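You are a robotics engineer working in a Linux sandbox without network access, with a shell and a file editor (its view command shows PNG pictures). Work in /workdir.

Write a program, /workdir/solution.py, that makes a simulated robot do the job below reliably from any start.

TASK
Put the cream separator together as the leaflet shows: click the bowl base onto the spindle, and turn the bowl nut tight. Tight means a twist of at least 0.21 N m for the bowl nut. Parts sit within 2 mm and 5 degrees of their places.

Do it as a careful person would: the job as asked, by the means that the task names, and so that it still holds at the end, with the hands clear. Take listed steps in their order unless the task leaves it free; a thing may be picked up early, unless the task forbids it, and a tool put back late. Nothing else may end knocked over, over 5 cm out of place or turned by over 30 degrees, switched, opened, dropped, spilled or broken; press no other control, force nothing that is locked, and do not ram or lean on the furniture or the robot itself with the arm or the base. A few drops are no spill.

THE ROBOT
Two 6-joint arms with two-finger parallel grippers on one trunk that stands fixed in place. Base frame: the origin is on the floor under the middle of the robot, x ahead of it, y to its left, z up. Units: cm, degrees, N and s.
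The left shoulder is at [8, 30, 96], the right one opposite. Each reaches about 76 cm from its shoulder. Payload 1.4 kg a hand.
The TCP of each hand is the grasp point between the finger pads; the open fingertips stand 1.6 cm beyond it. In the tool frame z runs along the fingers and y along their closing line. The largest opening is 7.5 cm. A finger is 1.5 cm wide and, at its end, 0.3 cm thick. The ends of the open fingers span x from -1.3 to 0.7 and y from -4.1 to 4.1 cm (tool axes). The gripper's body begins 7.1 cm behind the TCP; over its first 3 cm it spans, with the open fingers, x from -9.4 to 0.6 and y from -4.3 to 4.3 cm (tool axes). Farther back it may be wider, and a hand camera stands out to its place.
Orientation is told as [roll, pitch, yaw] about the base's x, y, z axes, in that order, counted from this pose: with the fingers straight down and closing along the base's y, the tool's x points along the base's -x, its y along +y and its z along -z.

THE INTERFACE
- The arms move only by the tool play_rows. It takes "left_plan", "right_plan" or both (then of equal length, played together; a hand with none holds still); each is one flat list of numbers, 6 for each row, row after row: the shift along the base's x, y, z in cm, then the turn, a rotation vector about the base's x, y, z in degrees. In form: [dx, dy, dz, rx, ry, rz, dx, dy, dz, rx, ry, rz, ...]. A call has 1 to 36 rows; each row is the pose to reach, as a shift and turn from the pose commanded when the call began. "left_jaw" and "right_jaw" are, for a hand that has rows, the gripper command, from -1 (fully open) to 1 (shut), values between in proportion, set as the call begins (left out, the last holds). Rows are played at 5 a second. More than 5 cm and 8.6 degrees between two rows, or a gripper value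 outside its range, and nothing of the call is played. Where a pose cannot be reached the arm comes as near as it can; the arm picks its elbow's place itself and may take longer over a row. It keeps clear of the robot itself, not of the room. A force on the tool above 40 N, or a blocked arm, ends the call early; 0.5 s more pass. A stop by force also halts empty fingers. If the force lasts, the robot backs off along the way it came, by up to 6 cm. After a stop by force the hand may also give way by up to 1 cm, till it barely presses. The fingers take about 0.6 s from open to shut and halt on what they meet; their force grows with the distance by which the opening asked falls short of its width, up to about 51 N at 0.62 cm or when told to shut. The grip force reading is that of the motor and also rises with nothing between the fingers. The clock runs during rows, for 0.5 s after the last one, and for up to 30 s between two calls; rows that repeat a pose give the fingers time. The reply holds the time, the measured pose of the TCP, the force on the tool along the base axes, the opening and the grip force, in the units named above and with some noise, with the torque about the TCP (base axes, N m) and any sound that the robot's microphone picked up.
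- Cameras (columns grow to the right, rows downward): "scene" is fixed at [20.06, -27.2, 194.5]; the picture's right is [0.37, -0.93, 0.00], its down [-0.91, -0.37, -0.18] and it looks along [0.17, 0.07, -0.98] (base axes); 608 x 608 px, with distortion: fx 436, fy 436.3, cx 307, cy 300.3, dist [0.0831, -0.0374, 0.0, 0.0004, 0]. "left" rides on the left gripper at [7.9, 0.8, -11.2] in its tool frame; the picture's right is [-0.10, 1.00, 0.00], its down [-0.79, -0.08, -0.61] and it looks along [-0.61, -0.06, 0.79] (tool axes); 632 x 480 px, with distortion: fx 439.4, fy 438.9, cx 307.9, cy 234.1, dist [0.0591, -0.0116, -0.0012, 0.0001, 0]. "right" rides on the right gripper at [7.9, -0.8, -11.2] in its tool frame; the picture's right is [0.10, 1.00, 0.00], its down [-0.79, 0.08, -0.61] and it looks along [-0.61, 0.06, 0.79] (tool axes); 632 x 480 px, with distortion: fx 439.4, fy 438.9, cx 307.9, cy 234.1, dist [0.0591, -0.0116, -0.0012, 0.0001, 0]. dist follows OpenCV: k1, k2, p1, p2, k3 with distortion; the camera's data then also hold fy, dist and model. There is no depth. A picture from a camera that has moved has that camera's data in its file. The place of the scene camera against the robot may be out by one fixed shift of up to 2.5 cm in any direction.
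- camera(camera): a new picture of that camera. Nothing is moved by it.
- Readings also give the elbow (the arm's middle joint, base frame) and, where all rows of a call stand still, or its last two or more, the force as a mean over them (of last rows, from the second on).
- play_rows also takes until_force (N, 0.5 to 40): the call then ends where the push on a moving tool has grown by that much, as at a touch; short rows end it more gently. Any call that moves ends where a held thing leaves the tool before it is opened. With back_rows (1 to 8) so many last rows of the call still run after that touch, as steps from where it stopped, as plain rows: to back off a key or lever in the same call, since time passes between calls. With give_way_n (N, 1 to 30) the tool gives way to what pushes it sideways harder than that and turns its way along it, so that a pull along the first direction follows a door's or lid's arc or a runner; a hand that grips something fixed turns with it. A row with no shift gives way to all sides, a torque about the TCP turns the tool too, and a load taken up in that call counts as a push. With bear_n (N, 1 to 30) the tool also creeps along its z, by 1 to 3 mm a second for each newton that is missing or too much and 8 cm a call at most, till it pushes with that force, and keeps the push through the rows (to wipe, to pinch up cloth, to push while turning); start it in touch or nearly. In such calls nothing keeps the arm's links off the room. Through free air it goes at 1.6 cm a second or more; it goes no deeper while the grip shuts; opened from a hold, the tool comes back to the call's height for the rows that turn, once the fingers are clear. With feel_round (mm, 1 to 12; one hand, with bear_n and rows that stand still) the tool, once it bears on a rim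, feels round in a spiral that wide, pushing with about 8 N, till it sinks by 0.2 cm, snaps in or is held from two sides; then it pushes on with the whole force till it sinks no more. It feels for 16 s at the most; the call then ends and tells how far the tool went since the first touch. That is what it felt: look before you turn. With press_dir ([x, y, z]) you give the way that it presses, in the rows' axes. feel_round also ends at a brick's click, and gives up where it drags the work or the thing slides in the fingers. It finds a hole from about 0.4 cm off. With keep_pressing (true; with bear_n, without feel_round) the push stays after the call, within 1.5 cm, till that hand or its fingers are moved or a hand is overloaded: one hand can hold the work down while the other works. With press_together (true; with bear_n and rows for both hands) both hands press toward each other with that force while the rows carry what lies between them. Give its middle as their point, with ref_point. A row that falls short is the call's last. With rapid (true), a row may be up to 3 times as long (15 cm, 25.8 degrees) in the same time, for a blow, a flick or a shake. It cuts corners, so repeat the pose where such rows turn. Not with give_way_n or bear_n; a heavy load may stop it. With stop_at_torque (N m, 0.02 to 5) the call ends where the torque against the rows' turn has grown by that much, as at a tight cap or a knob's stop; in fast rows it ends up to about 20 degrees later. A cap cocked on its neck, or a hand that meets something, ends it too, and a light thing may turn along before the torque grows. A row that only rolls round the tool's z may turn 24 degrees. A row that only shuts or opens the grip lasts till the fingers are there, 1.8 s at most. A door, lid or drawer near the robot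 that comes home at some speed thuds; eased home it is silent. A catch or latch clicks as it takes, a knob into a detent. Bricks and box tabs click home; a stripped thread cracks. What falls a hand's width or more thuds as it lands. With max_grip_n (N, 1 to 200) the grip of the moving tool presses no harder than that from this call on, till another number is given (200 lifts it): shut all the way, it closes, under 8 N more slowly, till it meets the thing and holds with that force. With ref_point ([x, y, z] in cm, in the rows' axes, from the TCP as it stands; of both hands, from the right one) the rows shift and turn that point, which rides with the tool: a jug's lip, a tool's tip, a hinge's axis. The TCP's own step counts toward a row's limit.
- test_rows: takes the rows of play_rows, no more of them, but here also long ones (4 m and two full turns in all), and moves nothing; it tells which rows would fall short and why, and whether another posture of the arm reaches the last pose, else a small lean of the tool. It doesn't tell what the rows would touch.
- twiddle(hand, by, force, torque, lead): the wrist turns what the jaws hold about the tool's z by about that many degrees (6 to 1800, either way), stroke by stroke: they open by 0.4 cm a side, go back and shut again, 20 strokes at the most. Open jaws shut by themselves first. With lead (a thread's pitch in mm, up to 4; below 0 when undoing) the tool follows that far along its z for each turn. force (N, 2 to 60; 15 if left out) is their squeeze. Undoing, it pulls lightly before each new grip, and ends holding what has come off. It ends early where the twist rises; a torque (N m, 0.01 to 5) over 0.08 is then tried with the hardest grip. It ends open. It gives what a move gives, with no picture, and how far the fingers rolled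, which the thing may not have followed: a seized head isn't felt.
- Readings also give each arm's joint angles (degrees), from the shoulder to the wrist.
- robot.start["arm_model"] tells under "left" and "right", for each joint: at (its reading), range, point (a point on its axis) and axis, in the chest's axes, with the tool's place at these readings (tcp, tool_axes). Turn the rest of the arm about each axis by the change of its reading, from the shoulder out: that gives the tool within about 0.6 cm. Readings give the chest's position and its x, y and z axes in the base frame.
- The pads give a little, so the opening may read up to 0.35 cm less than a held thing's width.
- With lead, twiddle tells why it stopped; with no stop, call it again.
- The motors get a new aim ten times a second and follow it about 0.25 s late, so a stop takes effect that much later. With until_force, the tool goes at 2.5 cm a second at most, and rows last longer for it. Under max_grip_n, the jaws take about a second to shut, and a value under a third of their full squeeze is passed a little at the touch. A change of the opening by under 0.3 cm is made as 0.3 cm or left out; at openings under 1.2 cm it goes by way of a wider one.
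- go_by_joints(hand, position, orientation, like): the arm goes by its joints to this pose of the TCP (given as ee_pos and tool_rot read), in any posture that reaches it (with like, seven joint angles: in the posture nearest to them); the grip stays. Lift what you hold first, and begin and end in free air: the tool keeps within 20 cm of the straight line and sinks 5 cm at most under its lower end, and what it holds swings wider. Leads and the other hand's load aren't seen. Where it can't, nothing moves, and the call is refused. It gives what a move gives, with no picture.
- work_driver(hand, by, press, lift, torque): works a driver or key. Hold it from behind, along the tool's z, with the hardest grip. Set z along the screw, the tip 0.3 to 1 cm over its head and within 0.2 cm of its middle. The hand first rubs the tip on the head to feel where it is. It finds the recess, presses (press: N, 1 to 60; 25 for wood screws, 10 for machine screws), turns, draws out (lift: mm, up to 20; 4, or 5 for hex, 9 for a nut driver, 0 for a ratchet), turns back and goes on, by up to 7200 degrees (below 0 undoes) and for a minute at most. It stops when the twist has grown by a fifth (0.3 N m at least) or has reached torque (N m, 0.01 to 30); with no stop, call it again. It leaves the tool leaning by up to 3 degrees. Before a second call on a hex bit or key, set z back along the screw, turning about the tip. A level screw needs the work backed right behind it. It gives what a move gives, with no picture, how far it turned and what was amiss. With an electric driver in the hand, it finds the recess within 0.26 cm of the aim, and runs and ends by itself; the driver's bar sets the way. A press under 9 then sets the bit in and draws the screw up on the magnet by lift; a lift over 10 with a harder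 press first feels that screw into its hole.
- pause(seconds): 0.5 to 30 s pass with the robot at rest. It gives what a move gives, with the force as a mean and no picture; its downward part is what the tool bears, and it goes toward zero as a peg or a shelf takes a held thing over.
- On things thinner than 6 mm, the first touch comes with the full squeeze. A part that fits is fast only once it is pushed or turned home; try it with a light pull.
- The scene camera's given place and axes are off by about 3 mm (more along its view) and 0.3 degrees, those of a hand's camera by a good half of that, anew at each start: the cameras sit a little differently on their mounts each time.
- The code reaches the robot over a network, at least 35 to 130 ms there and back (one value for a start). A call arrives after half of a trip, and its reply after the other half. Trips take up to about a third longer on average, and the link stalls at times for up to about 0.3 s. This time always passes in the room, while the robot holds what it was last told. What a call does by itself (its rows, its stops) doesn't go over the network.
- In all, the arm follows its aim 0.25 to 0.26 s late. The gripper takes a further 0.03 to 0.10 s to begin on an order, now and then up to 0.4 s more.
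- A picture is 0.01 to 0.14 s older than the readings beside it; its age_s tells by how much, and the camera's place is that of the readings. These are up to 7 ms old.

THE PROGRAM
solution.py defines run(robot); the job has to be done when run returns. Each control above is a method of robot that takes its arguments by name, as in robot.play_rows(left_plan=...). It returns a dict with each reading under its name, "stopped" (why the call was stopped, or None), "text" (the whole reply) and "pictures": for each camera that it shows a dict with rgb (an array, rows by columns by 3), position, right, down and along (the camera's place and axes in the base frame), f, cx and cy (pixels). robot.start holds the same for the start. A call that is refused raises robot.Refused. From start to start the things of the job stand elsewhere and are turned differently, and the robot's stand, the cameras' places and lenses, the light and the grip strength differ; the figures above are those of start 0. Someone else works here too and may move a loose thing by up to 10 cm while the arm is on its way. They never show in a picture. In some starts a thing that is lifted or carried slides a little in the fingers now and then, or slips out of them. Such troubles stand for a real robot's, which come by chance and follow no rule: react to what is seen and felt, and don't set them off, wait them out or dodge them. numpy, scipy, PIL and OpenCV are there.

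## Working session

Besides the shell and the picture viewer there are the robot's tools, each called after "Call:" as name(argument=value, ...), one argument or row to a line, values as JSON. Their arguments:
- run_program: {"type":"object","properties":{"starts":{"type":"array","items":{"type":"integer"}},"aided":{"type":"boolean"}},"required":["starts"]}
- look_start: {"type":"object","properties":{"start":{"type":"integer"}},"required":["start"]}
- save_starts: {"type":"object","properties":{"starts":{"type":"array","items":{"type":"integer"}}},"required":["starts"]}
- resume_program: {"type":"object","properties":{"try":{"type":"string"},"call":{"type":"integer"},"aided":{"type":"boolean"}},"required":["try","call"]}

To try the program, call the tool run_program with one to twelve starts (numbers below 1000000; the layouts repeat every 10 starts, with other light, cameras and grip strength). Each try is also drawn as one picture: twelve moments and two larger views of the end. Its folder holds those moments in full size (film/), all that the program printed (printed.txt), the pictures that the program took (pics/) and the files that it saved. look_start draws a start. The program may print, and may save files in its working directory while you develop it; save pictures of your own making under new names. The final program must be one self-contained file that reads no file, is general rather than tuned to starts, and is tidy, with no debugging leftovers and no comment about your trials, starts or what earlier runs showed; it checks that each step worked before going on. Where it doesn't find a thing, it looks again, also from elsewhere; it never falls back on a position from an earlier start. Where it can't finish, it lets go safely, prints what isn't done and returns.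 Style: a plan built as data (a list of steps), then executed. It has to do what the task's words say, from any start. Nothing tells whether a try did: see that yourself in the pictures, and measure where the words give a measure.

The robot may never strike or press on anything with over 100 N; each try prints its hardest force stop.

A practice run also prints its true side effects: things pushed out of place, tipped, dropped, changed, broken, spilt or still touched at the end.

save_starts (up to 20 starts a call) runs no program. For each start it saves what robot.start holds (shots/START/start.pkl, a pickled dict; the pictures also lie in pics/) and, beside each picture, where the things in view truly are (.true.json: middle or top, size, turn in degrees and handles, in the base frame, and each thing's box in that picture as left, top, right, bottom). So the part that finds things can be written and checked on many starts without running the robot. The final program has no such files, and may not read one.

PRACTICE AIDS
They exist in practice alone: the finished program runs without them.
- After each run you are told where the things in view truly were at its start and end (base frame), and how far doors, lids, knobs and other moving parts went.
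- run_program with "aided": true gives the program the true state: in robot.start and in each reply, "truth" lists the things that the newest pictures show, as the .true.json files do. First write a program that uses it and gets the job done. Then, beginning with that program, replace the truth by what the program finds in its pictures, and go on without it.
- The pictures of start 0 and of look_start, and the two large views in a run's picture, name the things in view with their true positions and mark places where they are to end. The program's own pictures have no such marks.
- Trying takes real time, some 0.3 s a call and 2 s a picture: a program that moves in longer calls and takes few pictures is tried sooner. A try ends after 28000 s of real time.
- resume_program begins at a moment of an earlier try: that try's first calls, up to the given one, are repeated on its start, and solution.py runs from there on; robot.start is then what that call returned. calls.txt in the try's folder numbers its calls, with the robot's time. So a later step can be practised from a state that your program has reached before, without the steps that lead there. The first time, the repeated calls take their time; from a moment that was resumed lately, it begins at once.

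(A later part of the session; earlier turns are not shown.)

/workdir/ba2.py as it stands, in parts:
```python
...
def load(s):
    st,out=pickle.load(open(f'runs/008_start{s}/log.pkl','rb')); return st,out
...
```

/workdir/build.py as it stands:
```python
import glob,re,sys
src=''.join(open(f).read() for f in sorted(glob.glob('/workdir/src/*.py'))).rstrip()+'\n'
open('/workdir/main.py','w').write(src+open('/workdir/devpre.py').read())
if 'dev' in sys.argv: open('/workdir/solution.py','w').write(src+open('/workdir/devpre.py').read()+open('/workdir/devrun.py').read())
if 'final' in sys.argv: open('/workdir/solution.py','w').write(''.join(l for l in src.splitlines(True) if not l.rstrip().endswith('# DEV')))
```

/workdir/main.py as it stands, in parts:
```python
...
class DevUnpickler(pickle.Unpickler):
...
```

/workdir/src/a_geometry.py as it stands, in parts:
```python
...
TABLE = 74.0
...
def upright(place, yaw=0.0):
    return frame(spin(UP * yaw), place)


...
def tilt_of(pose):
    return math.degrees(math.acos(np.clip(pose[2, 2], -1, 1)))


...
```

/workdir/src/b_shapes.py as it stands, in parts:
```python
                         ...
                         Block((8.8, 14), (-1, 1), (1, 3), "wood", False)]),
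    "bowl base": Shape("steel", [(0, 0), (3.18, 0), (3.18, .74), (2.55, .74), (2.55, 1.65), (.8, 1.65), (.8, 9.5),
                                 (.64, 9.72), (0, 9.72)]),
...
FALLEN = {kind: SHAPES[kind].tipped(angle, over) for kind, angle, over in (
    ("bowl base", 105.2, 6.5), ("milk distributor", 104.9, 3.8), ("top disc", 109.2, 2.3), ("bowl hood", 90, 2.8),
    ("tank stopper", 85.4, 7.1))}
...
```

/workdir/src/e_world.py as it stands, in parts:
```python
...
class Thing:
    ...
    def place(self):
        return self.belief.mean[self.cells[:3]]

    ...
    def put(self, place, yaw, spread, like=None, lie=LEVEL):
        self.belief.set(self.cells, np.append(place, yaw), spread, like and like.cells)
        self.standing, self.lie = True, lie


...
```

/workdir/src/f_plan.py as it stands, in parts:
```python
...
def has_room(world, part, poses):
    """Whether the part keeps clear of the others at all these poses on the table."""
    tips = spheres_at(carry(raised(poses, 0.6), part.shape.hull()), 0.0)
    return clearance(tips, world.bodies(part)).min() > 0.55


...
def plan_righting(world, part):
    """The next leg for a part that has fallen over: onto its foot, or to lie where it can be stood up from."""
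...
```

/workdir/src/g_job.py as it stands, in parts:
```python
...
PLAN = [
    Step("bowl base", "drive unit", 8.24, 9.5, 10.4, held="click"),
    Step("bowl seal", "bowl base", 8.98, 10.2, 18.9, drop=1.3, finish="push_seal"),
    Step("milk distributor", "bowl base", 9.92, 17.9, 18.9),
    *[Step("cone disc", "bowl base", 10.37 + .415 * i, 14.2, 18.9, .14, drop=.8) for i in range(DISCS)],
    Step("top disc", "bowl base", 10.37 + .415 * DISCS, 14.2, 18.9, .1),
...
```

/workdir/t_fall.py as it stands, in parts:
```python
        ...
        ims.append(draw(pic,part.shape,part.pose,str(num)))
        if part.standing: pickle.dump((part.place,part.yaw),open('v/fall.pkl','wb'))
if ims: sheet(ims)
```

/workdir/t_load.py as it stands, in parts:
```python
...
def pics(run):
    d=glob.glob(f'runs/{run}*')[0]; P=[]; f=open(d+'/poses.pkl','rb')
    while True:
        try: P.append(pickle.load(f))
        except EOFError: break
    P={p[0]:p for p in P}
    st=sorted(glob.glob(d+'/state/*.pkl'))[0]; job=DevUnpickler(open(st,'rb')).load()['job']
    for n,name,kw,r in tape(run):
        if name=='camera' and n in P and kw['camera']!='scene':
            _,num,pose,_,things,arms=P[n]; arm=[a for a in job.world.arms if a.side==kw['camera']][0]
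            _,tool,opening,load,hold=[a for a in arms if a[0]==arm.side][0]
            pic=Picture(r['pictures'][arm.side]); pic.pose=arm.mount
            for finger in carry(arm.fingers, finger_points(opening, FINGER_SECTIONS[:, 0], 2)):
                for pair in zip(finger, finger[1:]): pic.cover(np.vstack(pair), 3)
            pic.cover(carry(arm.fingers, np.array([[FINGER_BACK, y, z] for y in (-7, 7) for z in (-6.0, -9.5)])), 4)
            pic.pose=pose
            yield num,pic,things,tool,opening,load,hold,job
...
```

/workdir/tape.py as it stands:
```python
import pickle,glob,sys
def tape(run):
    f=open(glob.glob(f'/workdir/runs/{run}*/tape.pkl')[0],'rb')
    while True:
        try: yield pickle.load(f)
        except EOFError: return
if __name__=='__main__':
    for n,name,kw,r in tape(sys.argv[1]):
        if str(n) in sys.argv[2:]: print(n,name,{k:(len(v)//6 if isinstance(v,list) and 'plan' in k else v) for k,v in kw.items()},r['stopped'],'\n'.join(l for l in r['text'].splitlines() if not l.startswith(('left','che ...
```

```bash
cd /workdir && cat src/d_arm.py; cat mock.py
```

```text
# ---------------------------------------------------------------- the arms

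class Belief:
    """One Gaussian over everything uncertain: the arms' flaws, the scene camera's and the things' places."""

    def __init__(self):
        self.mean, self.cov = np.zeros(0), np.zeros((0, 0))

    def add(self, mean, cov):
        cells = np.arange(len(mean)) + len(self.mean)
        self.mean, self.cov = np.append(self.mean, mean), np.pad(self.cov, (0, len(mean)))
        self.cov[np.ix_(cells, cells)] = cov
        return cells

    def copy(self):
        return self.mean.copy(), self.cov.copy()

    def blur(self, cells, spread, keep=1.0):
        self.mean[cells] *= keep
        self.cov[cells] *= keep
        self.cov[:, cells] *= keep
        self.cov[cells, cells] += np.square(spread)

    def set(self, cells, mean, spread, like=None):
        """Gives cells a new value that is as sure as other cells are, less a spread of its own."""
        self.cov[cells] = 0 if like is None else self.cov[like]
        self.cov[:, cells] = 0 if like is None else self.cov[:, like]
        self.mean[cells] = mean
        self.blur(cells, spread)


class Chain:
    """An arm's geometry.

    Its flaws are a shift and turn at each joint and at the tool, a drift of the tool, and how far the
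    joints sag under the arm's weight.
    """
    WEIGHTS = ((1, 1.2), (2, 1.0), (3, 0.5), (5, 0.8))

    def __init__(self, start, side):
        model = start["arm_model"][side]
        chest = frame(squared_up(start["chest axes"]), start["chest position"])
        real = [i for i, axis in enumerate(model["axis"]) if any(axis)]
        self.home, self.limits = np.array(model["at"])[real], np.array(model["range"], float)[real]
        self.limits[2, 0] = max(self.limits[2, 0], 22)
        axes = np.array(model["axis"])[real] @ chest[:3, :3].T
        self.axes = axes / length(axes)[:, None]
        self.pivots = carry(chest, np.vstack([np.array(model["point"])[real], model["tcp"]]))
        self.tool = frame(chest[:3, :3] @ squared_up(model["tool_axes"]), self.pivots[6])

    def doubt(self):
        """The covariance of the flaws before anything is seen."""
        cov = np.diag(np.square([.5, .5, .6, .7, .7, .7] + [.1, .1, .1, .25, .25, .25] * 5
                                + [.15, .15, .15, 1, 1, 1] + list(DRIFT) + [0, .12, .2, .5, .5, 0]))
        for i, axis in enumerate(self.axes):
            cov[6 * i + 3:6 * i + 6, 6 * i + 3:6 * i + 6] += np.outer(axis, axis) * 1.7 ** 2
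        return cov

    def links(self, joints, flaws=None):
        """How the pieces before each joint, and the tool, are moved from where they are in the model."""
        def about(turn, pivot, shift=0):
            return frame(turn, pivot - turn @ pivot + shift)

        if flaws is not None:
            joints = joints + flaws[48:] * self.loads(joints)
            bends = flaws[:42].reshape(7, 6)
        turns = spin(self.axes * (joints - self.home)[..., None])
        motion, motions = np.broadcast_to(np.eye(4), joints.shape[:-1] + (4, 4)), []
        for i, pivot in enumerate(self.pivots):
            if flaws is not None:
                motion = motion @ about(spin(bends[i, 3:]), pivot, bends[i, :3])
            motions.append(motion)
            if i < 6:
                motion = motion @ about(turns[..., i, :, :], pivot)
        return np.stack(motions, -3)

    def hinges(self, links):
        pivots = (links[..., :3, :3] @ self.pivots[..., None])[..., 0] + links[..., :3, 3]
        return pivots, (links[..., :6, :3, :3] @ self.axes[..., None])[..., 0]

    def loads(self, joints):
        """The torque of the arm's weight about each joint, N m."""
        pivots, axes = self.hinges(self.links(joints))
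        total = 0
        for i, mass in self.WEIGHTS:
            levers = pivots[..., i:i + 2, :].mean(-2, keepdims=True) - pivots[..., :6, :]
            total = total + (np.cross(levers, -0.098 * mass * UP) * axes).sum(-1) * (np.arange(6) <= i)
        return total

    def pose(self, joints, flaws=None):
        pose = self.links(joints, flaws)[..., 6, :, :] @ self.tool
        return pose if flaws is None else nudged(pose, flaws[42:48])

    def rates(self, joints):
        """The tool's shift and turn for a degree of each joint, one joint to a row."""
        pivots, axes = self.hinges(self.links(joints))
        return np.concatenate([np.radians(np.cross(axes, pivots[..., 6:, :] - pivots[..., :6, :])), axes], -1)

    def flaw_rates(self, joints, flaws):
        """How each flaw shifts and turns the tool about the base's origin, one flaw to a row."""
        links = self.links(joints, flaws)
        pivots, axes = self.hinges(links)
        rows = []
        for turn, pivot in zip([*links[:, :3, :3], np.eye(3)], [*pivots, pivots[6]]):
            rows += [np.c_[turn.T, np.zeros((3, 3))], np.c_[np.radians(np.cross(pivot, turn.T)), turn.T]]
        rows.append(np.c_[np.radians(np.cross(pivots[:6], axes)), axes] * self.loads(joints)[:, None])
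        return np.vstack(rows)

    def solve(self, poses, seed, flaws=None):
        """The joints for tool poses, and how far short they fall."""
        joints = np.broadcast_to(seed, poses.shape[:-2] + (6,)).astype(float)
        weight = np.array([1, 1, 1, .35, .35, .35])
        for _ in range(25):
            miss = step_between(self.pose(joints, flaws), poses) * weight
            if length(miss).max() < 1e-3:
                break
            rates = self.rates(joints) * weight
            normal = rates @ np.swapaxes(rates, -1, -2) + 1e-4 * np.eye(6)
            step = np.linalg.solve(normal, rates @ miss[..., None])[..., 0]
            held = (joints <= self.limits[:, 0]) & (step < 0) | (joints >= self.limits[:, 1]) & (step > 0)
            step = np.linalg.solve(normal + 1e3 * held[..., None] * np.eye(6), rates @ miss[..., None])[..., 0]
            step /= np.maximum(np.abs(step).max(-1, keepdims=True) / 25, 1)
            joints = np.clip(joints + step, *self.limits.T)
        return joints, length(miss)


DRIFT = np.array([.05, .05, .05, .1, .1, .1])
LAG = np.array([.46, .81, .31, .39, .40, .33])      # degrees by which friction keeps each joint behind
PLAY = np.array([.6, 0, 0, 0, 0, 0])                # the share of that lag which a joint's reading hides
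MOST_BIAS = np.array([1.6, 1.6, 1.6, 5, 4, 4])      # the most that a joint is aimed off to make up for its sag
STIFFNESS = np.array([80, 80, 80, 10, 10, 10])      # N m for a radian
SIDEWAYS = [0, 4, 5]                                # the joints that rest while the tool goes up or down
FULL_OPENING = 7.5
# A finger in the tool frame, with y counted from its pad: its outline as the hand's camera sees it ...
FINGER_LINES = [[(.71, 2.37, -5), (.70, .74, -1.1), (.70, .26, 1.6), (.69, 0, 1.59)],
                [(-.44, 0, 1.6), (-1.73, 0, .12), (-3.66, 0, -2.8)]]
# ... and its sections: z, least x and thickness. Its greatest x is the same all along.
FINGER_SECTIONS = np.array([(1.6, -.5, .28), (0, -2, .55), (-1.1, -3.1, .75), (-2.8, -4.8, 1.45), (-4.6, -9, 2.2),
                            (-6.2, -9, 2.6)])
FINGER_BACK = 0.7


def finger_points(opening, heights, across):
    """Points round both fingers' sections at heights along the tool's z: finger, height, point, xyz."""
    back, thickness = (np.interp(heights, FINGER_SECTIONS[::-1, 0], FINGER_SECTIONS[::-1, i]) for i in (1, 2))
    corners = [np.stack(np.broadcast_arrays(x, opening / 2 + y, heights), -1)
               for x in np.linspace(FINGER_BACK, back, across) for y in (0, thickness)]
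    return np.stack(corners, 1) * np.array([[1, 1, 1], [1, -1, 1]])[:, None, None]


def spheres_at(points, radii):
    return np.concatenate([points, np.broadcast_to(radii, points.shape[:-1])[..., None]], -1)


class Stopped(Trouble):
    """A move that the robot ended early."""


class Arm:
    """One arm with its camera. Poses are true ones, as far as the belief knows the arm's flaws."""

    def __init__(self, robot, side, belief):
        self.robot, self.side, self.belief = robot, side, belief
        self.chain = Chain(robot.start, side)
        self.cells = belief.add(np.zeros(54), self.chain.doubt())
        self.joints = self.chain.home
        self.aim = self.chain.solve(self.told(robot.start), self.joints)[0]
        self.wish, self.looked = self.aim, self.aim
        self.read(robot.start)
        self.mount = np.linalg.inv(self.told(robot.start)) @ Picture(robot.start["pictures"][side]).pose
        self.fingers, self.finger_fits = np.eye(4), []
        self.ways, self.bias = np.zeros((2, 6))
        self.load, self.hold = None, None

    @property
    def flaws(self):
        return self.belief.mean[self.cells]

    @property
    def foot(self):
        """The point of the tool that has to be in place: the foot of its load, or else the TCP."""
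        return self.hold[:3, 3] if self.load else np.zeros(3)

    def told(self, reading):
        axes = Rotation.from_euler("xyz", reading[self.side + "_tool_rot"], degrees=True).as_matrix()
        return frame(axes @ FINGERS_DOWN, reading[self.side + "_ee_pos"])

    def read(self, reading):
        joints = self.chain.solve(self.told(reading), self.joints)[0]
        self.joints = joints - PLAY * np.clip(self.aim - joints, -0.35, 0.35)
        self.opening, self.reading = reading[self.side + "_gripper_width"], reading

    def pose(self, joints=None):
        return self.chain.pose(self.joints if joints is None else joints, self.flaws) @ self.fingers

    def azimuth(self, place):
        return bearing(place - self.chain.pivots[0])

    def distance(self, place):
        return length((place - self.chain.pivots[0])[..., :2])

    def solve(self, poses):
        seed = np.tile([0., 30, 80, 30, 90, 0], poses.shape[:-2] + (1,))
        away = poses[..., :3, 3] - self.chain.pivots[0]
        seed[..., 0] = np.degrees(np.arctan2(away[..., 1], away[..., 0])) * self.chain.axes[0, 2]
        return self.chain.solve(poses @ np.linalg.inv(self.fingers), seed, self.flaws)

    def reaches(self, poses):
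        """The joints for poses, and which of these lie well within the arm's range."""
        joints, short = self.solve(poses)
        room = np.minimum(joints - self.chain.limits[:, 0], self.chain.limits[:, 1] - joints).min(-1)
        return joints, (short < 0.02) & (room > 6)

    # The camera

    def camera_pose(self):
        return self.chain.pose(self.joints, self.flaws) @ self.mount

    def camera_rates(self):
        return self.chain.flaw_rates(self.joints, self.flaws)

    def snap(self):
        """A new picture, with the gripper marked in it."""
        picture = Picture(self.robot.camera(camera=self.side)["pictures"][self.side])
        keep = math.exp(-length(self.joints - self.looked) / 25)
        self.belief.blur(self.cells[42:48], DRIFT * math.sqrt(1.3 - keep ** 2), keep)
        self.belief.blur(self.cells[5:6], 0.08)
        self.looked = self.joints
        picture.pose = self.mount
        if self.load is None and len(self.finger_fits) < 6:
            self.find_fingers(picture)
        for finger in carry(self.fingers, finger_points(self.opening, FINGER_SECTIONS[:, 0], 2)):
            for pair in zip(finger, finger[1:]):
                picture.cover(np.vstack(pair), 3)
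        rail = np.array([[FINGER_BACK, y, z] for y in (-7, 7) for z in (-6.0, -9.5)])
        picture.cover(carry(self.fingers, rail), 4)
        picture.pose = self.camera_pose()
        return picture

    def find_fingers(self, picture):
        """Measures where the fingers truly are before the camera."""
        rows = []
        for line, side in itertools.product(FINGER_LINES, (1, -1)):
            ends = (np.array(line) + [0, self.opening / 2, 0]) * [1, side, 1]
            for start, end in zip(ends, ends[1:]):
                count = max(3, int(length(end - start) / 0.12))
                places = start + np.outer((np.arange(count) + 0.5) / count, end - start)
                rows.append(np.stack(np.broadcast_arrays(places, end - start), 1))
        outline, firmness = np.concatenate(rows), np.diag(1 / np.square([.2, .2, .2, .05, .05, .05]))
        pose = self.fingers
        for reach in (12, 9, 6, 4, 3, 2, 2):
            info, draw, share = picture.pull(placed(outline, pose), reach, pose[:3, 3])
            pose = nudged(pose, np.linalg.solve(info + firmness, draw - firmness @ step_between(np.eye(4), pose)))
        if share > 0.55:
            self.finger_fits.append(step_between(np.eye(4), pose))
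            self.fingers = nudged(np.eye(4), np.median(self.finger_fits, 0))

    def finger_spheres(self, joints, opening):
        """Spheres (x, y, z, radius) that hold the fingers, for each set of joint angles."""
        points = finger_points(opening, np.r_[1.6:-1.5:-.5, -2:-6.3:-.7], 8).reshape(-1, 3)
        return spheres_at(carry(self.pose(joints), points), 0.02 * (1.6 - points[:, 2]))

    def body_spheres(self, joints):
        """Spheres that hold the palm, the camera on its rod, the wrist and the forearm."""
        palm = [(x, y, -7.2, 1.0) for x in np.arange(-8.6, 0.1, 1.2) for y in np.arange(-4.8, 4.9, 1.2)]
        wrist = [(-4.4, 0, z, 5.5) for z in (-12.5, -16, -20, -24)]
        rod = [(*(self.mount[:3, 3] * [share, share, 1]), 1.2) for share in (0, .2, .4, .6, .8)]
        hand = np.vstack([palm, wrist, rod, [*self.mount[:3, 3], 2.4]])
        pivots = self.chain.hinges(self.chain.links(joints, self.flaws))[0]
        forearm = np.linspace(pivots[..., 2, :], pivots[..., 3, :], 7, axis=-2)
        return np.concatenate([spheres_at(carry(self.pose(joints), hand[:, :3]), hand[:, 3]), spheres_at(forearm, 5.0)], -2)

    def spheres(self, joints):
        """Spheres that hold the arm and its load."""
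        parts = [self.finger_spheres(joints, self.opening), self.body_spheres(joints)]
        if self.load:
            parts.append(spheres_at(carry(self.pose(joints) @ self.hold, self.load.shape.hull()), 0.0))
        return np.concatenate(parts, -2)

    # Moves

    def play(self, path, strains=0, **options):
        """Plays rows of joint angles, each sent ahead by the lag that friction will cause."""
        aims = []
        for joints in path:
            self.ways = np.clip(self.ways + (joints - self.wish) / 0.15, -1, 1)
            self.wish = joints
            aims.append(joints + LAG * self.ways + self.bias)
        aims = np.array(aims) + strains
        for first in range(0, len(aims), 36):
            self.send(aims[first:first + 36], **options)

    def send(self, aims, **options):
        rows = step_between(self.chain.pose(self.aim), self.chain.pose(aims))
        try:
            reading = self.robot.play_rows(**{self.side + "_plan": rows.ravel().tolist()}, **options)
        except self.robot.Refused as refusal:
            self.wish = self.aim
            raise Trouble(f"a move was refused: {refusal}") from refusal
        short = "out of reach" in reading["text"]
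        why = reading["stopped"] or short and "a pose was out of reach"
        self.aim = self.chain.solve(self.told(reading), self.joints)[0] if why else aims[-1]
        self.read(reading)
        if why:
            self.wish, self.ways = self.aim, np.zeros(6)
            log("   SHORT" if short else "   ", [line for line in self.reading["text"].splitlines() if "reach" in line])  # DEV
            if short:
                with suppress(self.robot.Refused):
                    self.read(self.robot.go_by_joints(
                        hand=self.side, position=reading[self.side + "_ee_pos"],
                        orientation=reading[self.side + "_tool_rot"], like=reading[self.side + "_joint angles"]))
            raise Stopped(why)

    def ramp(self, stations, pace=3.0):
        """Rows through joint stations, no more than the pace in centimetres apart."""
        rows = []
        for start, end in zip(stations, stations[1:]):
            way = np.abs(end - start) @ length(self.chain.rates((start + end) / 2)[:, :3])
            turn = np.abs(end - start).sum()
            poses = self.chain.pose(np.linspace(start, end, 2 + int(max(way / 8, turn / 15))))
            steps = step_between(poses[:-1], poses[1:])
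            longest = max(length(steps[:, :3]).max(), length(steps[:, 3:]).max() / 2)
            rows += list(np.linspace(start, end, 1 + max(1, math.ceil(longest * len(steps) / pace)))[1:])
        return np.array(rows)

    def run_up(self, pose):
        """The joints from which the tool comes down to a pose with every joint well under way."""
        goal, above = self.solve(raised(pose, np.array([0, 2.5])))[0]
        lead = above - goal
        lead[SIDEWAYS] = -1
        return goal + np.sign(lead) * np.maximum(np.abs(lead), 1.4)

    def station(self, pose, below):
        """The joints for a pose, with the resting ones set for a height below it, as they will not follow."""
        goal, lower = self.solve(raised(pose, np.array([0, -below])))[0]
        goal[SIDEWAYS] = lower[SIDEWAYS]
        return goal

    def miss(self, goal):
        """How far the foot is from where the joints of the goal would put it; height counts less."""
        return length((carry(self.pose(), self.foot) - carry(self.pose(goal), self.foot)) * [1, 1, 0.25])

    def settle(self, pose, below, within_cm):
        """Comes to a pose from above, again and again, till the foot is truly over its place."""
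        goal, start = self.station(pose, below), self.run_up(pose)
        for attempt in range(8):
            self.play(np.vstack([self.ramp([self.wish, start], 1.5), np.linspace(start, goal, 6), goal]))
            error = np.clip(goal - self.joints, -1, 1)
            log("   settle", carry(self.pose(), self.foot) - carry(self.pose(goal), self.foot), "err", error, "bias", self.bias)  # DEV
            if self.miss(goal) < within_cm * (1 + 0.12 * attempt):
                break
            self.learn(error * max(0.8 - 0.2 * attempt, 0.35))

    def learn(self, error):
        self.bias = np.clip(self.bias + error, -MOST_BIAS, MOST_BIAS)

    def slide(self, *goals, pace=0.5):
        """Goes straight up or down through poses, with the resting joints slack."""
        poses = [self.pose(self.wish)]
        for goal in goals:
            way = step_between(poses[-1], goal)
            count = max(2, math.ceil(length(way[:3]) / pace))
            poses += list(nudged(poses[-1], np.outer(np.minimum(np.arange(1, count + 2) / count, 1), way)))
        path = self.solve(np.array(poses[1:]))[0]
        path[:, SIDEWAYS] = self.wish[SIDEWAYS]
        self.ways[SIDEWAYS] = 0
        self.play(path)

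    def offset(self, pose):
        """How far the foot is from where the pose would have it: outward, to the left and up."""
        return (carry(self.pose(), self.foot) - carry(pose, self.foot)) @ spin(UP * self.azimuth(pose[:3, 3]))

    def trim(self, pose, within_cm, height_cm):
        """Bobs straight up and down again till the foot is neither too far out nor too high or low."""
        for attempt in range(6):
            out, _, up = self.offset(pose)
            log("   trim", self.offset(pose), "err", self.wish - self.joints)  # DEV
            if max(abs(out) / within_cm, abs(up) / height_cm) < 1 + 0.15 * attempt:
                break
            error = np.clip(self.wish - self.joints, -1, 1)
            error[SIDEWAYS] = 0
            self.learn(0.4 * error)
            self.slide(raised(pose, 1.5), pose, pace=0.4)

    def jaws(self, opening, force=200, rows=2):
        """Sets the fingers to an opening, pressing no harder than the force."""
        command = float(np.clip(1 - 2 * opening / FULL_OPENING, -1, 1))
        self.send(np.tile(self.aim, (rows, 1)), max_grip_n=force, **{self.side + "_jaw": command})

    def strain(self, joints, push):
        """How far beyond its place each joint must be aimed for the tool to push down with a force."""
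        return -np.degrees(np.degrees(self.chain.rates(joints)[..., 2]) / 100 * push / STIFFNESS)

    def press(self, force, sink=0):
        """Pushes straight down on what the tool touches, up to a force, and eases off where that may have sunk to."""
        rest = self.solve(raised(self.pose(self.wish), -sink))[0]
        strain = self.strain(rest, force)
        count = len(self.ramp([self.wish, rest + strain], 1.8))
        rising, falling = np.linspace(0, 1, count + 1)[1:], np.linspace(1, 0, count // 2 + 2)
        path = np.vstack([self.wish + np.outer(rising, rest - self.wish), np.tile(rest, (len(falling) + 1, 1))])
        with suppress(Stopped):
            self.play(path, np.outer([*rising, *falling, 0], strain))

    def sweep(self, poses, push=0, **options):
        """Goes through poses that lie close together, pushing down on the way."""
        path = self.solve(poses)[0]
        path = np.vstack([self.ramp([self.wish, path[0]], 1.5), path, path[-1], path[-1]])
        pushes = np.full((len(path), 1), float(push))
        pushes[[0, -1]] *= [[0.5], [0]]
        self.play(path, self.strain(path, pushes), **options)

    def twist(self, point):
        """The torque that the tool meets about an upright axis through a point, against a clockwise turn."""
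        lever = (self.pose()[:3, 3] - point) / 100
        return self.reading[self.side + "_torque"][2] + np.cross(lever, self.reading[self.side + "_ft_force"])[2]


import pickle,time,sys,copy,os
import main
from main import *
main.LAG[:]=0; main.PLAY[:]=0
DEV['pics']=False; main.dev_picture=lambda *a:None; main.dev_state=lambda *a,**k:None
class Refused(Exception): pass
class Mock:
    Refused=Refused
    def __init__(s,st,scene):
        s.start=st; s.scene=scene; s.r=dict(st); s.t=0; s.job=None
        s.ch={h:Chain(st,h) for h in HANDS}; s.q={h:s.ch[h].home for h in HANDS}
        s.cmd={h:frame(Rotation.from_euler("xyz",st[h+"_tool_rot"],degrees=True).as_matrix()@FINGERS_DOWN,st[h+"_ee_pos"]) for h in HANDS}
    def play_rows(s,**k):
        DEV['calls']+=1
        h='left' if 'left_plan' in k else 'right'; rows=np.array(k[h+'_plan']).reshape(-1,6)
        assert len(rows)<=36
        P=nudged(s.cmd[h],rows); d=step_between(np.concatenate([s.cmd[h][None],P[:-1]]),P)
        if length(d[:,:3]).max()>5 or length(d[:,3:]).max()>8.6: raise Refused('row %s'%d.round(1))
        s.cmd[h]=P[-1]; s.t+=len(rows)/5+.7
        r=s.r=dict(s.r); r['text']='heard: snap'; r['stopped']=None
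        r[h+'_ee_pos']=P[-1][:3,3].tolist(); r[h+'_tool_rot']=Rotation.from_matrix(P[-1][:3,:3]@FINGERS_DOWN).as_euler('xyz',degrees=True).tolist()
        if h+'_jaw' in k: r[h+'_gripper_width']=max((1-k[h+'_jaw'])/2*7.5, GRIPS[DEV['kind']].width if k[h+'_jaw']==1 else 0)
        if 'stop_at_torque' in k:
            nut=s.job.world.standing('bowl nut')
            if nut:
                s.job.world.belief.mean[nut[0].cells[2]]=max(nut[0].place[2]-.3,90.7); r[h+'_torque']=[0,0,.4*(nut[0].place[2]<90.75)]
        return r
    def camera(s,camera):
        DEV['calls']+=1; s.t+=1
        return {'pictures':{camera:s.scene if camera=='scene' else s.start['pictures'][camera]}}
def study(self,picture,camera,trust=1,rough=True): return {t:.8 for t in self.outlines(picture,self.standing())}, .8
World.study=study; Arm.find_fingers=lambda *a:None
Picture.measure=lambda self,shape,guess,*a:(guess,.8)
_fa=facing
main.facing=lambda p,s,pl,about=0,span=180: _fa(p,s,pl) if span==180 else about
def spot(self,picture,part,centre,shares): part.standing=True; shares[part]=.8
World.spot=spot
_let=Job.let_go
def let_go(self,leg):
    part=leg.arm.load; _let(self,leg)
    if part.kind=='cone disc': self.world.belief.mean[part.cells[2]]=leg.site.place[2]
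    if part.kind=='bowl seal': self.world.belief.mean[part.cells[2]]=leg.site.place[2]+.6
Job.let_go=let_go
_ins=Job.inspect
def inspect(self,arm,part,site):
    ok=_ins(self,arm,part,site)
    if part.kind=='bowl seal' and part.miss[2]>.3: part.miss[3]=8
    return ok
Job.inspect=inspect
for s in map(int,sys.argv[1:]):
    os.makedirs(f'v/m{s}',exist_ok=True); DEV.update(dir=f'v/m{s}',file=None,calls=0)
    st,out=pickle.load(open(f'runs/010_start{s}/log.pkl','rb'))
    R=Mock(st,out[0][2]['pictures']['scene']); job=R.job=Job(R); t0=time.time()
    tr={x['name']:np.array(x['centre']) for x in out[0][2]['truth']}
    _so=share_out
    def so(wanted,hits):
        G=_so(wanted,hits); off=np.append(np.median([tr[k][:2]-pl[:2] for k,pl in G if k in tr and k not in('cone disc','skim spout','cream spout','drive unit')],0),0)
        job.world.belief.mean[job.world.scene.cells[:3]]=off; so.off=off
        return G
    main.share_out=so
    _en=World.enter
    def study0(self,picture,camera,trust=1,rough=True):
        if not rough:
            for t in self.things: self.belief.mean[t.cells[:3]]+=so.off
        return study(self,picture,camera)
    World.study=study0
    job.survey()
    for step in [PLAN[i] for i in eval(os.environ.get('STEPS','range(20)'))]:
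        DEV['kind']=step.kind
        try: job.fit(step)
        except Trouble as e: print(s,'FAILED',step.kind,e)
    job.park(*job.world.arms)
    print(s,'cpu',round(time.time()-t0),'sim',round(R.t),'calls',DEV['calls'],flush=True)
```

```bash
cd /workdir && python3 build.py && cat > t_right.py <<'E'
from t_load import *
import time,resource
run,kind=sys.argv[1],sys.argv[2]
d=glob.glob(f'runs/{run}*')[0]
sts=sorted(glob.glob(d+'/state/*.pkl'))
idx=[s.kind for s in PLAN].index(kind)
for st in sts:
    s=DevUnpickler(open(st,'rb')).load()
    if s['step']==idx: break
job=s['job']; w=job.world; part=[t for t in w.things if t.kind==kind][0]; part.stand=None
rng=np.random.default_rng(int(sys.argv[3]) if len(sys.argv)>3 else 0)
cases=[]
if run.endswith('99') and kind=='bowl base': cases.append(pickle.load(open('v/fall.pkl','rb')))
while len(cases)<8:
    p=np.array([rng.uniform(30,60),rng.uniform(-45,25),TABLE]); y=rng.uniform(-180,180)
    pose=upright(p,y)@FALLEN[kind]
    if has_room(w,part,pose) and p[0]>w.front-3: cases.append((p,y))
for p,y in cases:
    part.put(p,y,[.1,.1,.03,1],lie=FALLEN[kind]); out=[]; t=time.time()
    for i in range(3):
        if not part.fallen: break
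        leg=plan_righting(w,part)
        if leg is None: out.append('NONE'); break
        out.append('%s p%d h%d -> %s yaw %d tilt %.0f cost %.1f'%(leg.arm.side,leg.pitch,leg.heading,leg.site.place[:2].round(),leg.yaw,tilt_of(leg.lie),leg.cost))
        part.put(leg.site.place,leg.yaw,[.1,.1,.03,1],lie=leg.lie)
    print(p[:2].round(),round(y),' | '.join(out),'t',round(time.time()-t,1),'MB',resource.getrusage(0).ru_maxrss//1024,flush=True)
E
OMP_NUM_THREADS=1 python3 t_right.py 027_start99 "bowl base" & OMP_NUM_THREADS=1 python3 t_right.py 027_start92 "milk distributor" > v/o2.txt; wait; cat v/o2.txt
```

```text
[ 44. -11.] 101 right p25 h180 -> [ 43. -22.] yaw 300 tilt 24 cost 2.2 t 15.7 MB 104
[ 39. -15.] -170 left p-30 h0 -> [ 43. -16.] yaw 300 tilt 12 cost 1.3 t 15.5 MB 104
[41. -5.] -64 right p15 h180 -> [ 43. -22.] yaw 300 tilt 24 cost 3.2 t 17.5 MB 104
[ 48. -21.] -39 right p15 h0 -> [ 43. -22.] yaw 120 tilt 105 cost 5.7 | right p35 h180 -> [ 43. -22.] yaw 300 tilt 12 cost 1.3 t 25.6 MB 104
[ 47. -24.] 62 right p15 h0 -> [ 43. -22.] yaw 120 tilt 105 cost 5.8 | right p35 h180 -> [ 43. -22.] yaw 300 tilt 12 cost 1.3 t 24.6 MB 104
[43. -2.] 178 right p35 h180 -> [ 43. -22.] yaw 300 tilt 12 cost 1.3 t 15.4 MB 104
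[ 40. -15.] 168 right p35 h180 -> [ 43. -22.] yaw 300 tilt 12 cost 1.3 t 15.6 MB 104
[ 47. -27.] -93 right p15 h0 -> [ 43. -22.] yaw 120 tilt 105 cost 6.7 | right p35 h180 -> [ 43. -22.] yaw 300 tilt 12 cost 1.3 t 25.1 MB 104
[58. 12.] -179 left p30 h180 -> [49. 36.] yaw 300 tilt 24 cost 3.1 t 8.0 MB 103
[ 39. -15.] -170 left p-30 h0 -> [49. 36.] yaw 0 tilt 24 cost 2.3 t 16.4 MB 104
[ 48. -21.] -39 right p20 h0 -> [ 41. -18.] yaw 120 tilt 105 cost 7.1 | right p40 h180 -> [ 41. -26.] yaw 270 tilt 24 cost 2.3 t 27.3 MB 104
[ 42. -31.] -147 right p35 h180 -> [ 41. -26.] yaw 270 tilt 24 cost 2.6 t 7.7 MB 104
[ 47. -24.] 62 NONE t 0.1 MB 104
[36. 21.] -49 left p10 h0 -> [49. 36.] yaw 90 tilt 105 cost 7.7 | left p40 h180 -> [41. 36.] yaw 270 tilt 24 cost 2.3 t 18.0 MB 104
[45. -8.] 103 left p30 h180 -> [41. 36.] yaw 300 tilt 24 cost 3.5 t 18.3 MB 104
[ 46. -14.] 155 right p40 h180 -> [ 41. -26.] yaw 270 tilt 24 cost 2.3 t 15.0 MB 104
```

```bash
cd /workdir && ls runs/027_start99/state; cat lg.sh; W=200 ./lg.sh 027_start99 20 45 | cut -c1-200 | head -60; sed -n 28,40p runs/027_start99/calls.txt | cut -c1-150
```

```text
0024.pkl
#!/bin/bash
# lg.sh run from to : short log
awk -F'|' -v a=${2:-0} -v b=${3:-99999} '$1+0>=a && $1+0<=b' runs/$1*/log.txt | grep -v -E "route 1 |state|plan " | sed -E -e 's/ +/ /g' -e 's/\[ /[/g' -e 's/(^|[^0-9])0\./\1./g' | cut -c1-${W:-150}
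20|p9 look right jump [-.07 .09 .01 .29 -.09 .05] dist73 guar96 top76 crea78 hold88 seal85 stan72 base77 unit77 cham63
22|p10 look right jump [.02 -.01 .03 .08 -.04 .06] guar83 crea78 stop68 floa65 cham73
24|p11 look right jump [.07 -.06 -. -.01 -.03 -. ] nut91 guar95 crea74 hold87 floa65 seal88 stan88 base80 hood76 cham79
24|p11 bowl nut [41.51 -58.22 74. ] -.0 True
24|p11 milk distributor [45.27 -6.48 74.01] -.0 True
24|p11 bowl guard [55.23 -28.39 74. ] .01 True
24|p11 top disc [50.91 7.36 76.09] .0 True
24|p11 peg [50.91 7.36 73.99] .0 False
24|p11 cream spout [79.57 -23.85 73.99] -118.86 True
24|p11 tank stopper [51.69 -45.03 74.67] -.0 True
24|p11 holder [51.69 -45.03 74.01] -.0 True
24|p11 milk float [63.91 -55.31 74. ] -.0 True
24|p11 cone disc [42.73 6.96 76.1 ] .0 True
24|p11 peg [42.76 6.97 74. ] -.0 True
24|p11 milk tank [65.64 26.36 74. ] .0 True
24|p11 bowl seal [40.65 -36.94 76. ] -.06 True
24|p11 seal stand [40.62 -36.94 74. ] -2.12 True
24|p11 cone disc [41.98 23.35 76.1 ] -.0 True
24|p11 peg [42. 23.34 74. ] -.0 True
24|p11 cone disc [42.36 15.16 76.1 ] .0 True
24|p11 peg [42.39 15.16 74.01] -.0 True
24|p11 cone disc [41.59 31.57 76.1 ] -.0 True
24|p11 peg [41.61 31.56 74. ] -.0 True
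24|p11 cone disc [50.54 15.54 76.1 ] -.0 True
24|p11 peg [50.56 15.54 74. ] -.0 True
24|p11 cone disc [49.75 31.94 76.1 ] .0 True
24|p11 peg [49.78 31.94 74. ] .0 True
24|p11 bowl base [43.6 -27.44 74. ] -.0 True
24|p11 bowl hood [40.42 -46.58 74. ] .0 True
24|p11 cone disc [50.16 23.75 76.1 ] .0 True
24|p11 peg [50.19 23.75 74. ] .0 True
24|p11 drive unit [57.95 -12.45 73.98] .28 True
24|p11 skim spout [64.5 1.65 74.02] 42.37 True
24|p11 float chamber [62.45 -41.6 74. ] -.0 True
24|p11 drive yaw 2.0 .25
24|p11 LEG bowl base right 30 0 swing -3.89 1.58 to [57.95 -12.45 82.24] elbow 124.31 57.79
27|p11 settle [-.07 -.04 -.04] err [.1 -.08 .08 -.27 .06 -.15] bias [. . . . . .]
28|p12 look right jump [.19 .05 .06 -.04 -. .19] guar90 crea80 hold69 base69 unit79 skim75 cham70
28|p12 aim 0 .1
29|p12 trim [-.11 .03 -.19] err [.07 -.24 -.14 .15 .15 -.01]
31|p12 shut [-.12 .07 -.24] 1.49 57.6
33|p12 nudged float chamber [.11 .01 . . -. -. ] .48 .69
33|p13 look right jump [-.03 -.06 -.08 -.02 .07 -.06] guar85 hold67 unit57 skim58 cham69
33|p13 load .66 moved [-.06 . -.01 -.08 -.57 .05] tilt .62 opening 1.49
33|p13 route 3 .0
34|p13 STOPPED stopped in row 9 (right hand): the held thing left the tool; the commanded pose is now the measured one
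34|p13 []
34|p13 TROUBLE stopped in row 9 (right hand): the held thing left the tool; the commanded pose is now the measured one 
34|p13 FIND bowl base [47.53 -17.13 85.45] True
36|p13 nudged milk distributor [.14 .35 . . . . ] .33 .84
36|p14 look right jump [.02 .03 -. .07 . .11] dist83 guar90 top81 unit30 skim71
36|p14 spot bowl base [47.53 -17.13 85.45] False 0
38|p14 FIND bowl base [46.85 -75. 74. ] True
40|p14 picture not matched 
40|p15 look right jump [. . . . . .] 
40|p15 spot bowl base [47.53 -17.13 85.45] False 0
40|p15 FIND bowl base [66.85 -75. 74. ] True
42|p15 picture not matched 
42|p16 look right jump [. . . . . .] 
42|p16 spot bowl base [47.53 -17.13 85.45] [59.26 -86.82 74. ] .16
28 96.2 s camera
29 101.4 s play_rows
30 105.3 s play_rows
31 106.9 s play_rows
32 110.9 s play_rows
33 111.3 s camera
34 114.9 s play_rows
35 118.8 s play_rows
36 119.4 s camera
37 126.7 s play_rows
38 127.2 s camera
39 137.0 s play_rows
40 137.4 s camera
```

```bash
cd /workdir && (OMP_NUM_THREADS=1 python3 mock.py 20 21 32 23 24 > m1.txt 2>&1 & OMP_NUM_THREADS=1 python3 mock.py 25 26 27 28 29 > m2.txt 2>&1; wait; cat m1.txt m2.txt | cut -c1-200 | tail -40)
```

```text
Still running in the background as job /tmp/bash_jobs.1000/8733b739ef51 (pid 26514).
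```

```bash
cd /workdir; cat /tmp/bash_jobs.1000/8733b739ef51/rc 2>/dev/null; cat m1.txt m2.txt | cut -c1-200 | tail -30; ps aux | grep mock | head; ls -la v/m2*/log.txt v/m32/log.txt
```

```text
0
Trying again, as the bowl seal does not go home.
Trying again, as the bowl seal does not go home.
Trying again, as the bowl seal does not go home.
Trying again, as the bowl seal does not go home.
Trying again, as the bowl seal does not go home.
Trying again, as the bowl seal does not go home.
Trying again, as the bowl seal does not go home.
20 FAILED bowl seal the bowl seal does not go home
20 cpu 140 sim 2289 calls 1052
21 cpu 123 sim 1328 calls 564
32 cpu 107 sim 1313 calls 560
23 cpu 104 sim 1336 calls 570
24 cpu 92 sim 1316 calls 561
25 cpu 118 sim 1244 calls 533
26 cpu 106 sim 1339 calls 572
27 cpu 124 sim 1401 calls 597
28 cpu 145 sim 1394 calls 594
29 cpu 100 sim 1424 calls 609
agent    26904  0.0  0.0   4320  2680 ?        S    20:46   0:00 grep mock
-rw-r--r-- 1 agent agent 53221 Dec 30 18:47 v/m20/log.txt
-rw-r--r-- 1 agent agent 37823 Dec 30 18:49 v/m21/log.txt
-rw-r--r-- 1 agent agent 37886 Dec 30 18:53 v/m23/log.txt
-rw-r--r-- 1 agent agent 37246 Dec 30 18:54 v/m24/log.txt
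-rw-r--r-- 1 agent agent 35777 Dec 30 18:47 v/m25/log.txt
-rw-r--r-- 1 agent agent 38298 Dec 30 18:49 v/m26/log.txt
-rw-r--r-- 1 agent agent 40415 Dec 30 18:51 v/m27/log.txt
-rw-r--r-- 1 agent agent 41374 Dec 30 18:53 v/m28/log.txt
-rw-r--r-- 1 agent agent 40955 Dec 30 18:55 v/m29/log.txt
-rw-r--r-- 1 agent agent 37301 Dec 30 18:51 v/m32/log.txt
```

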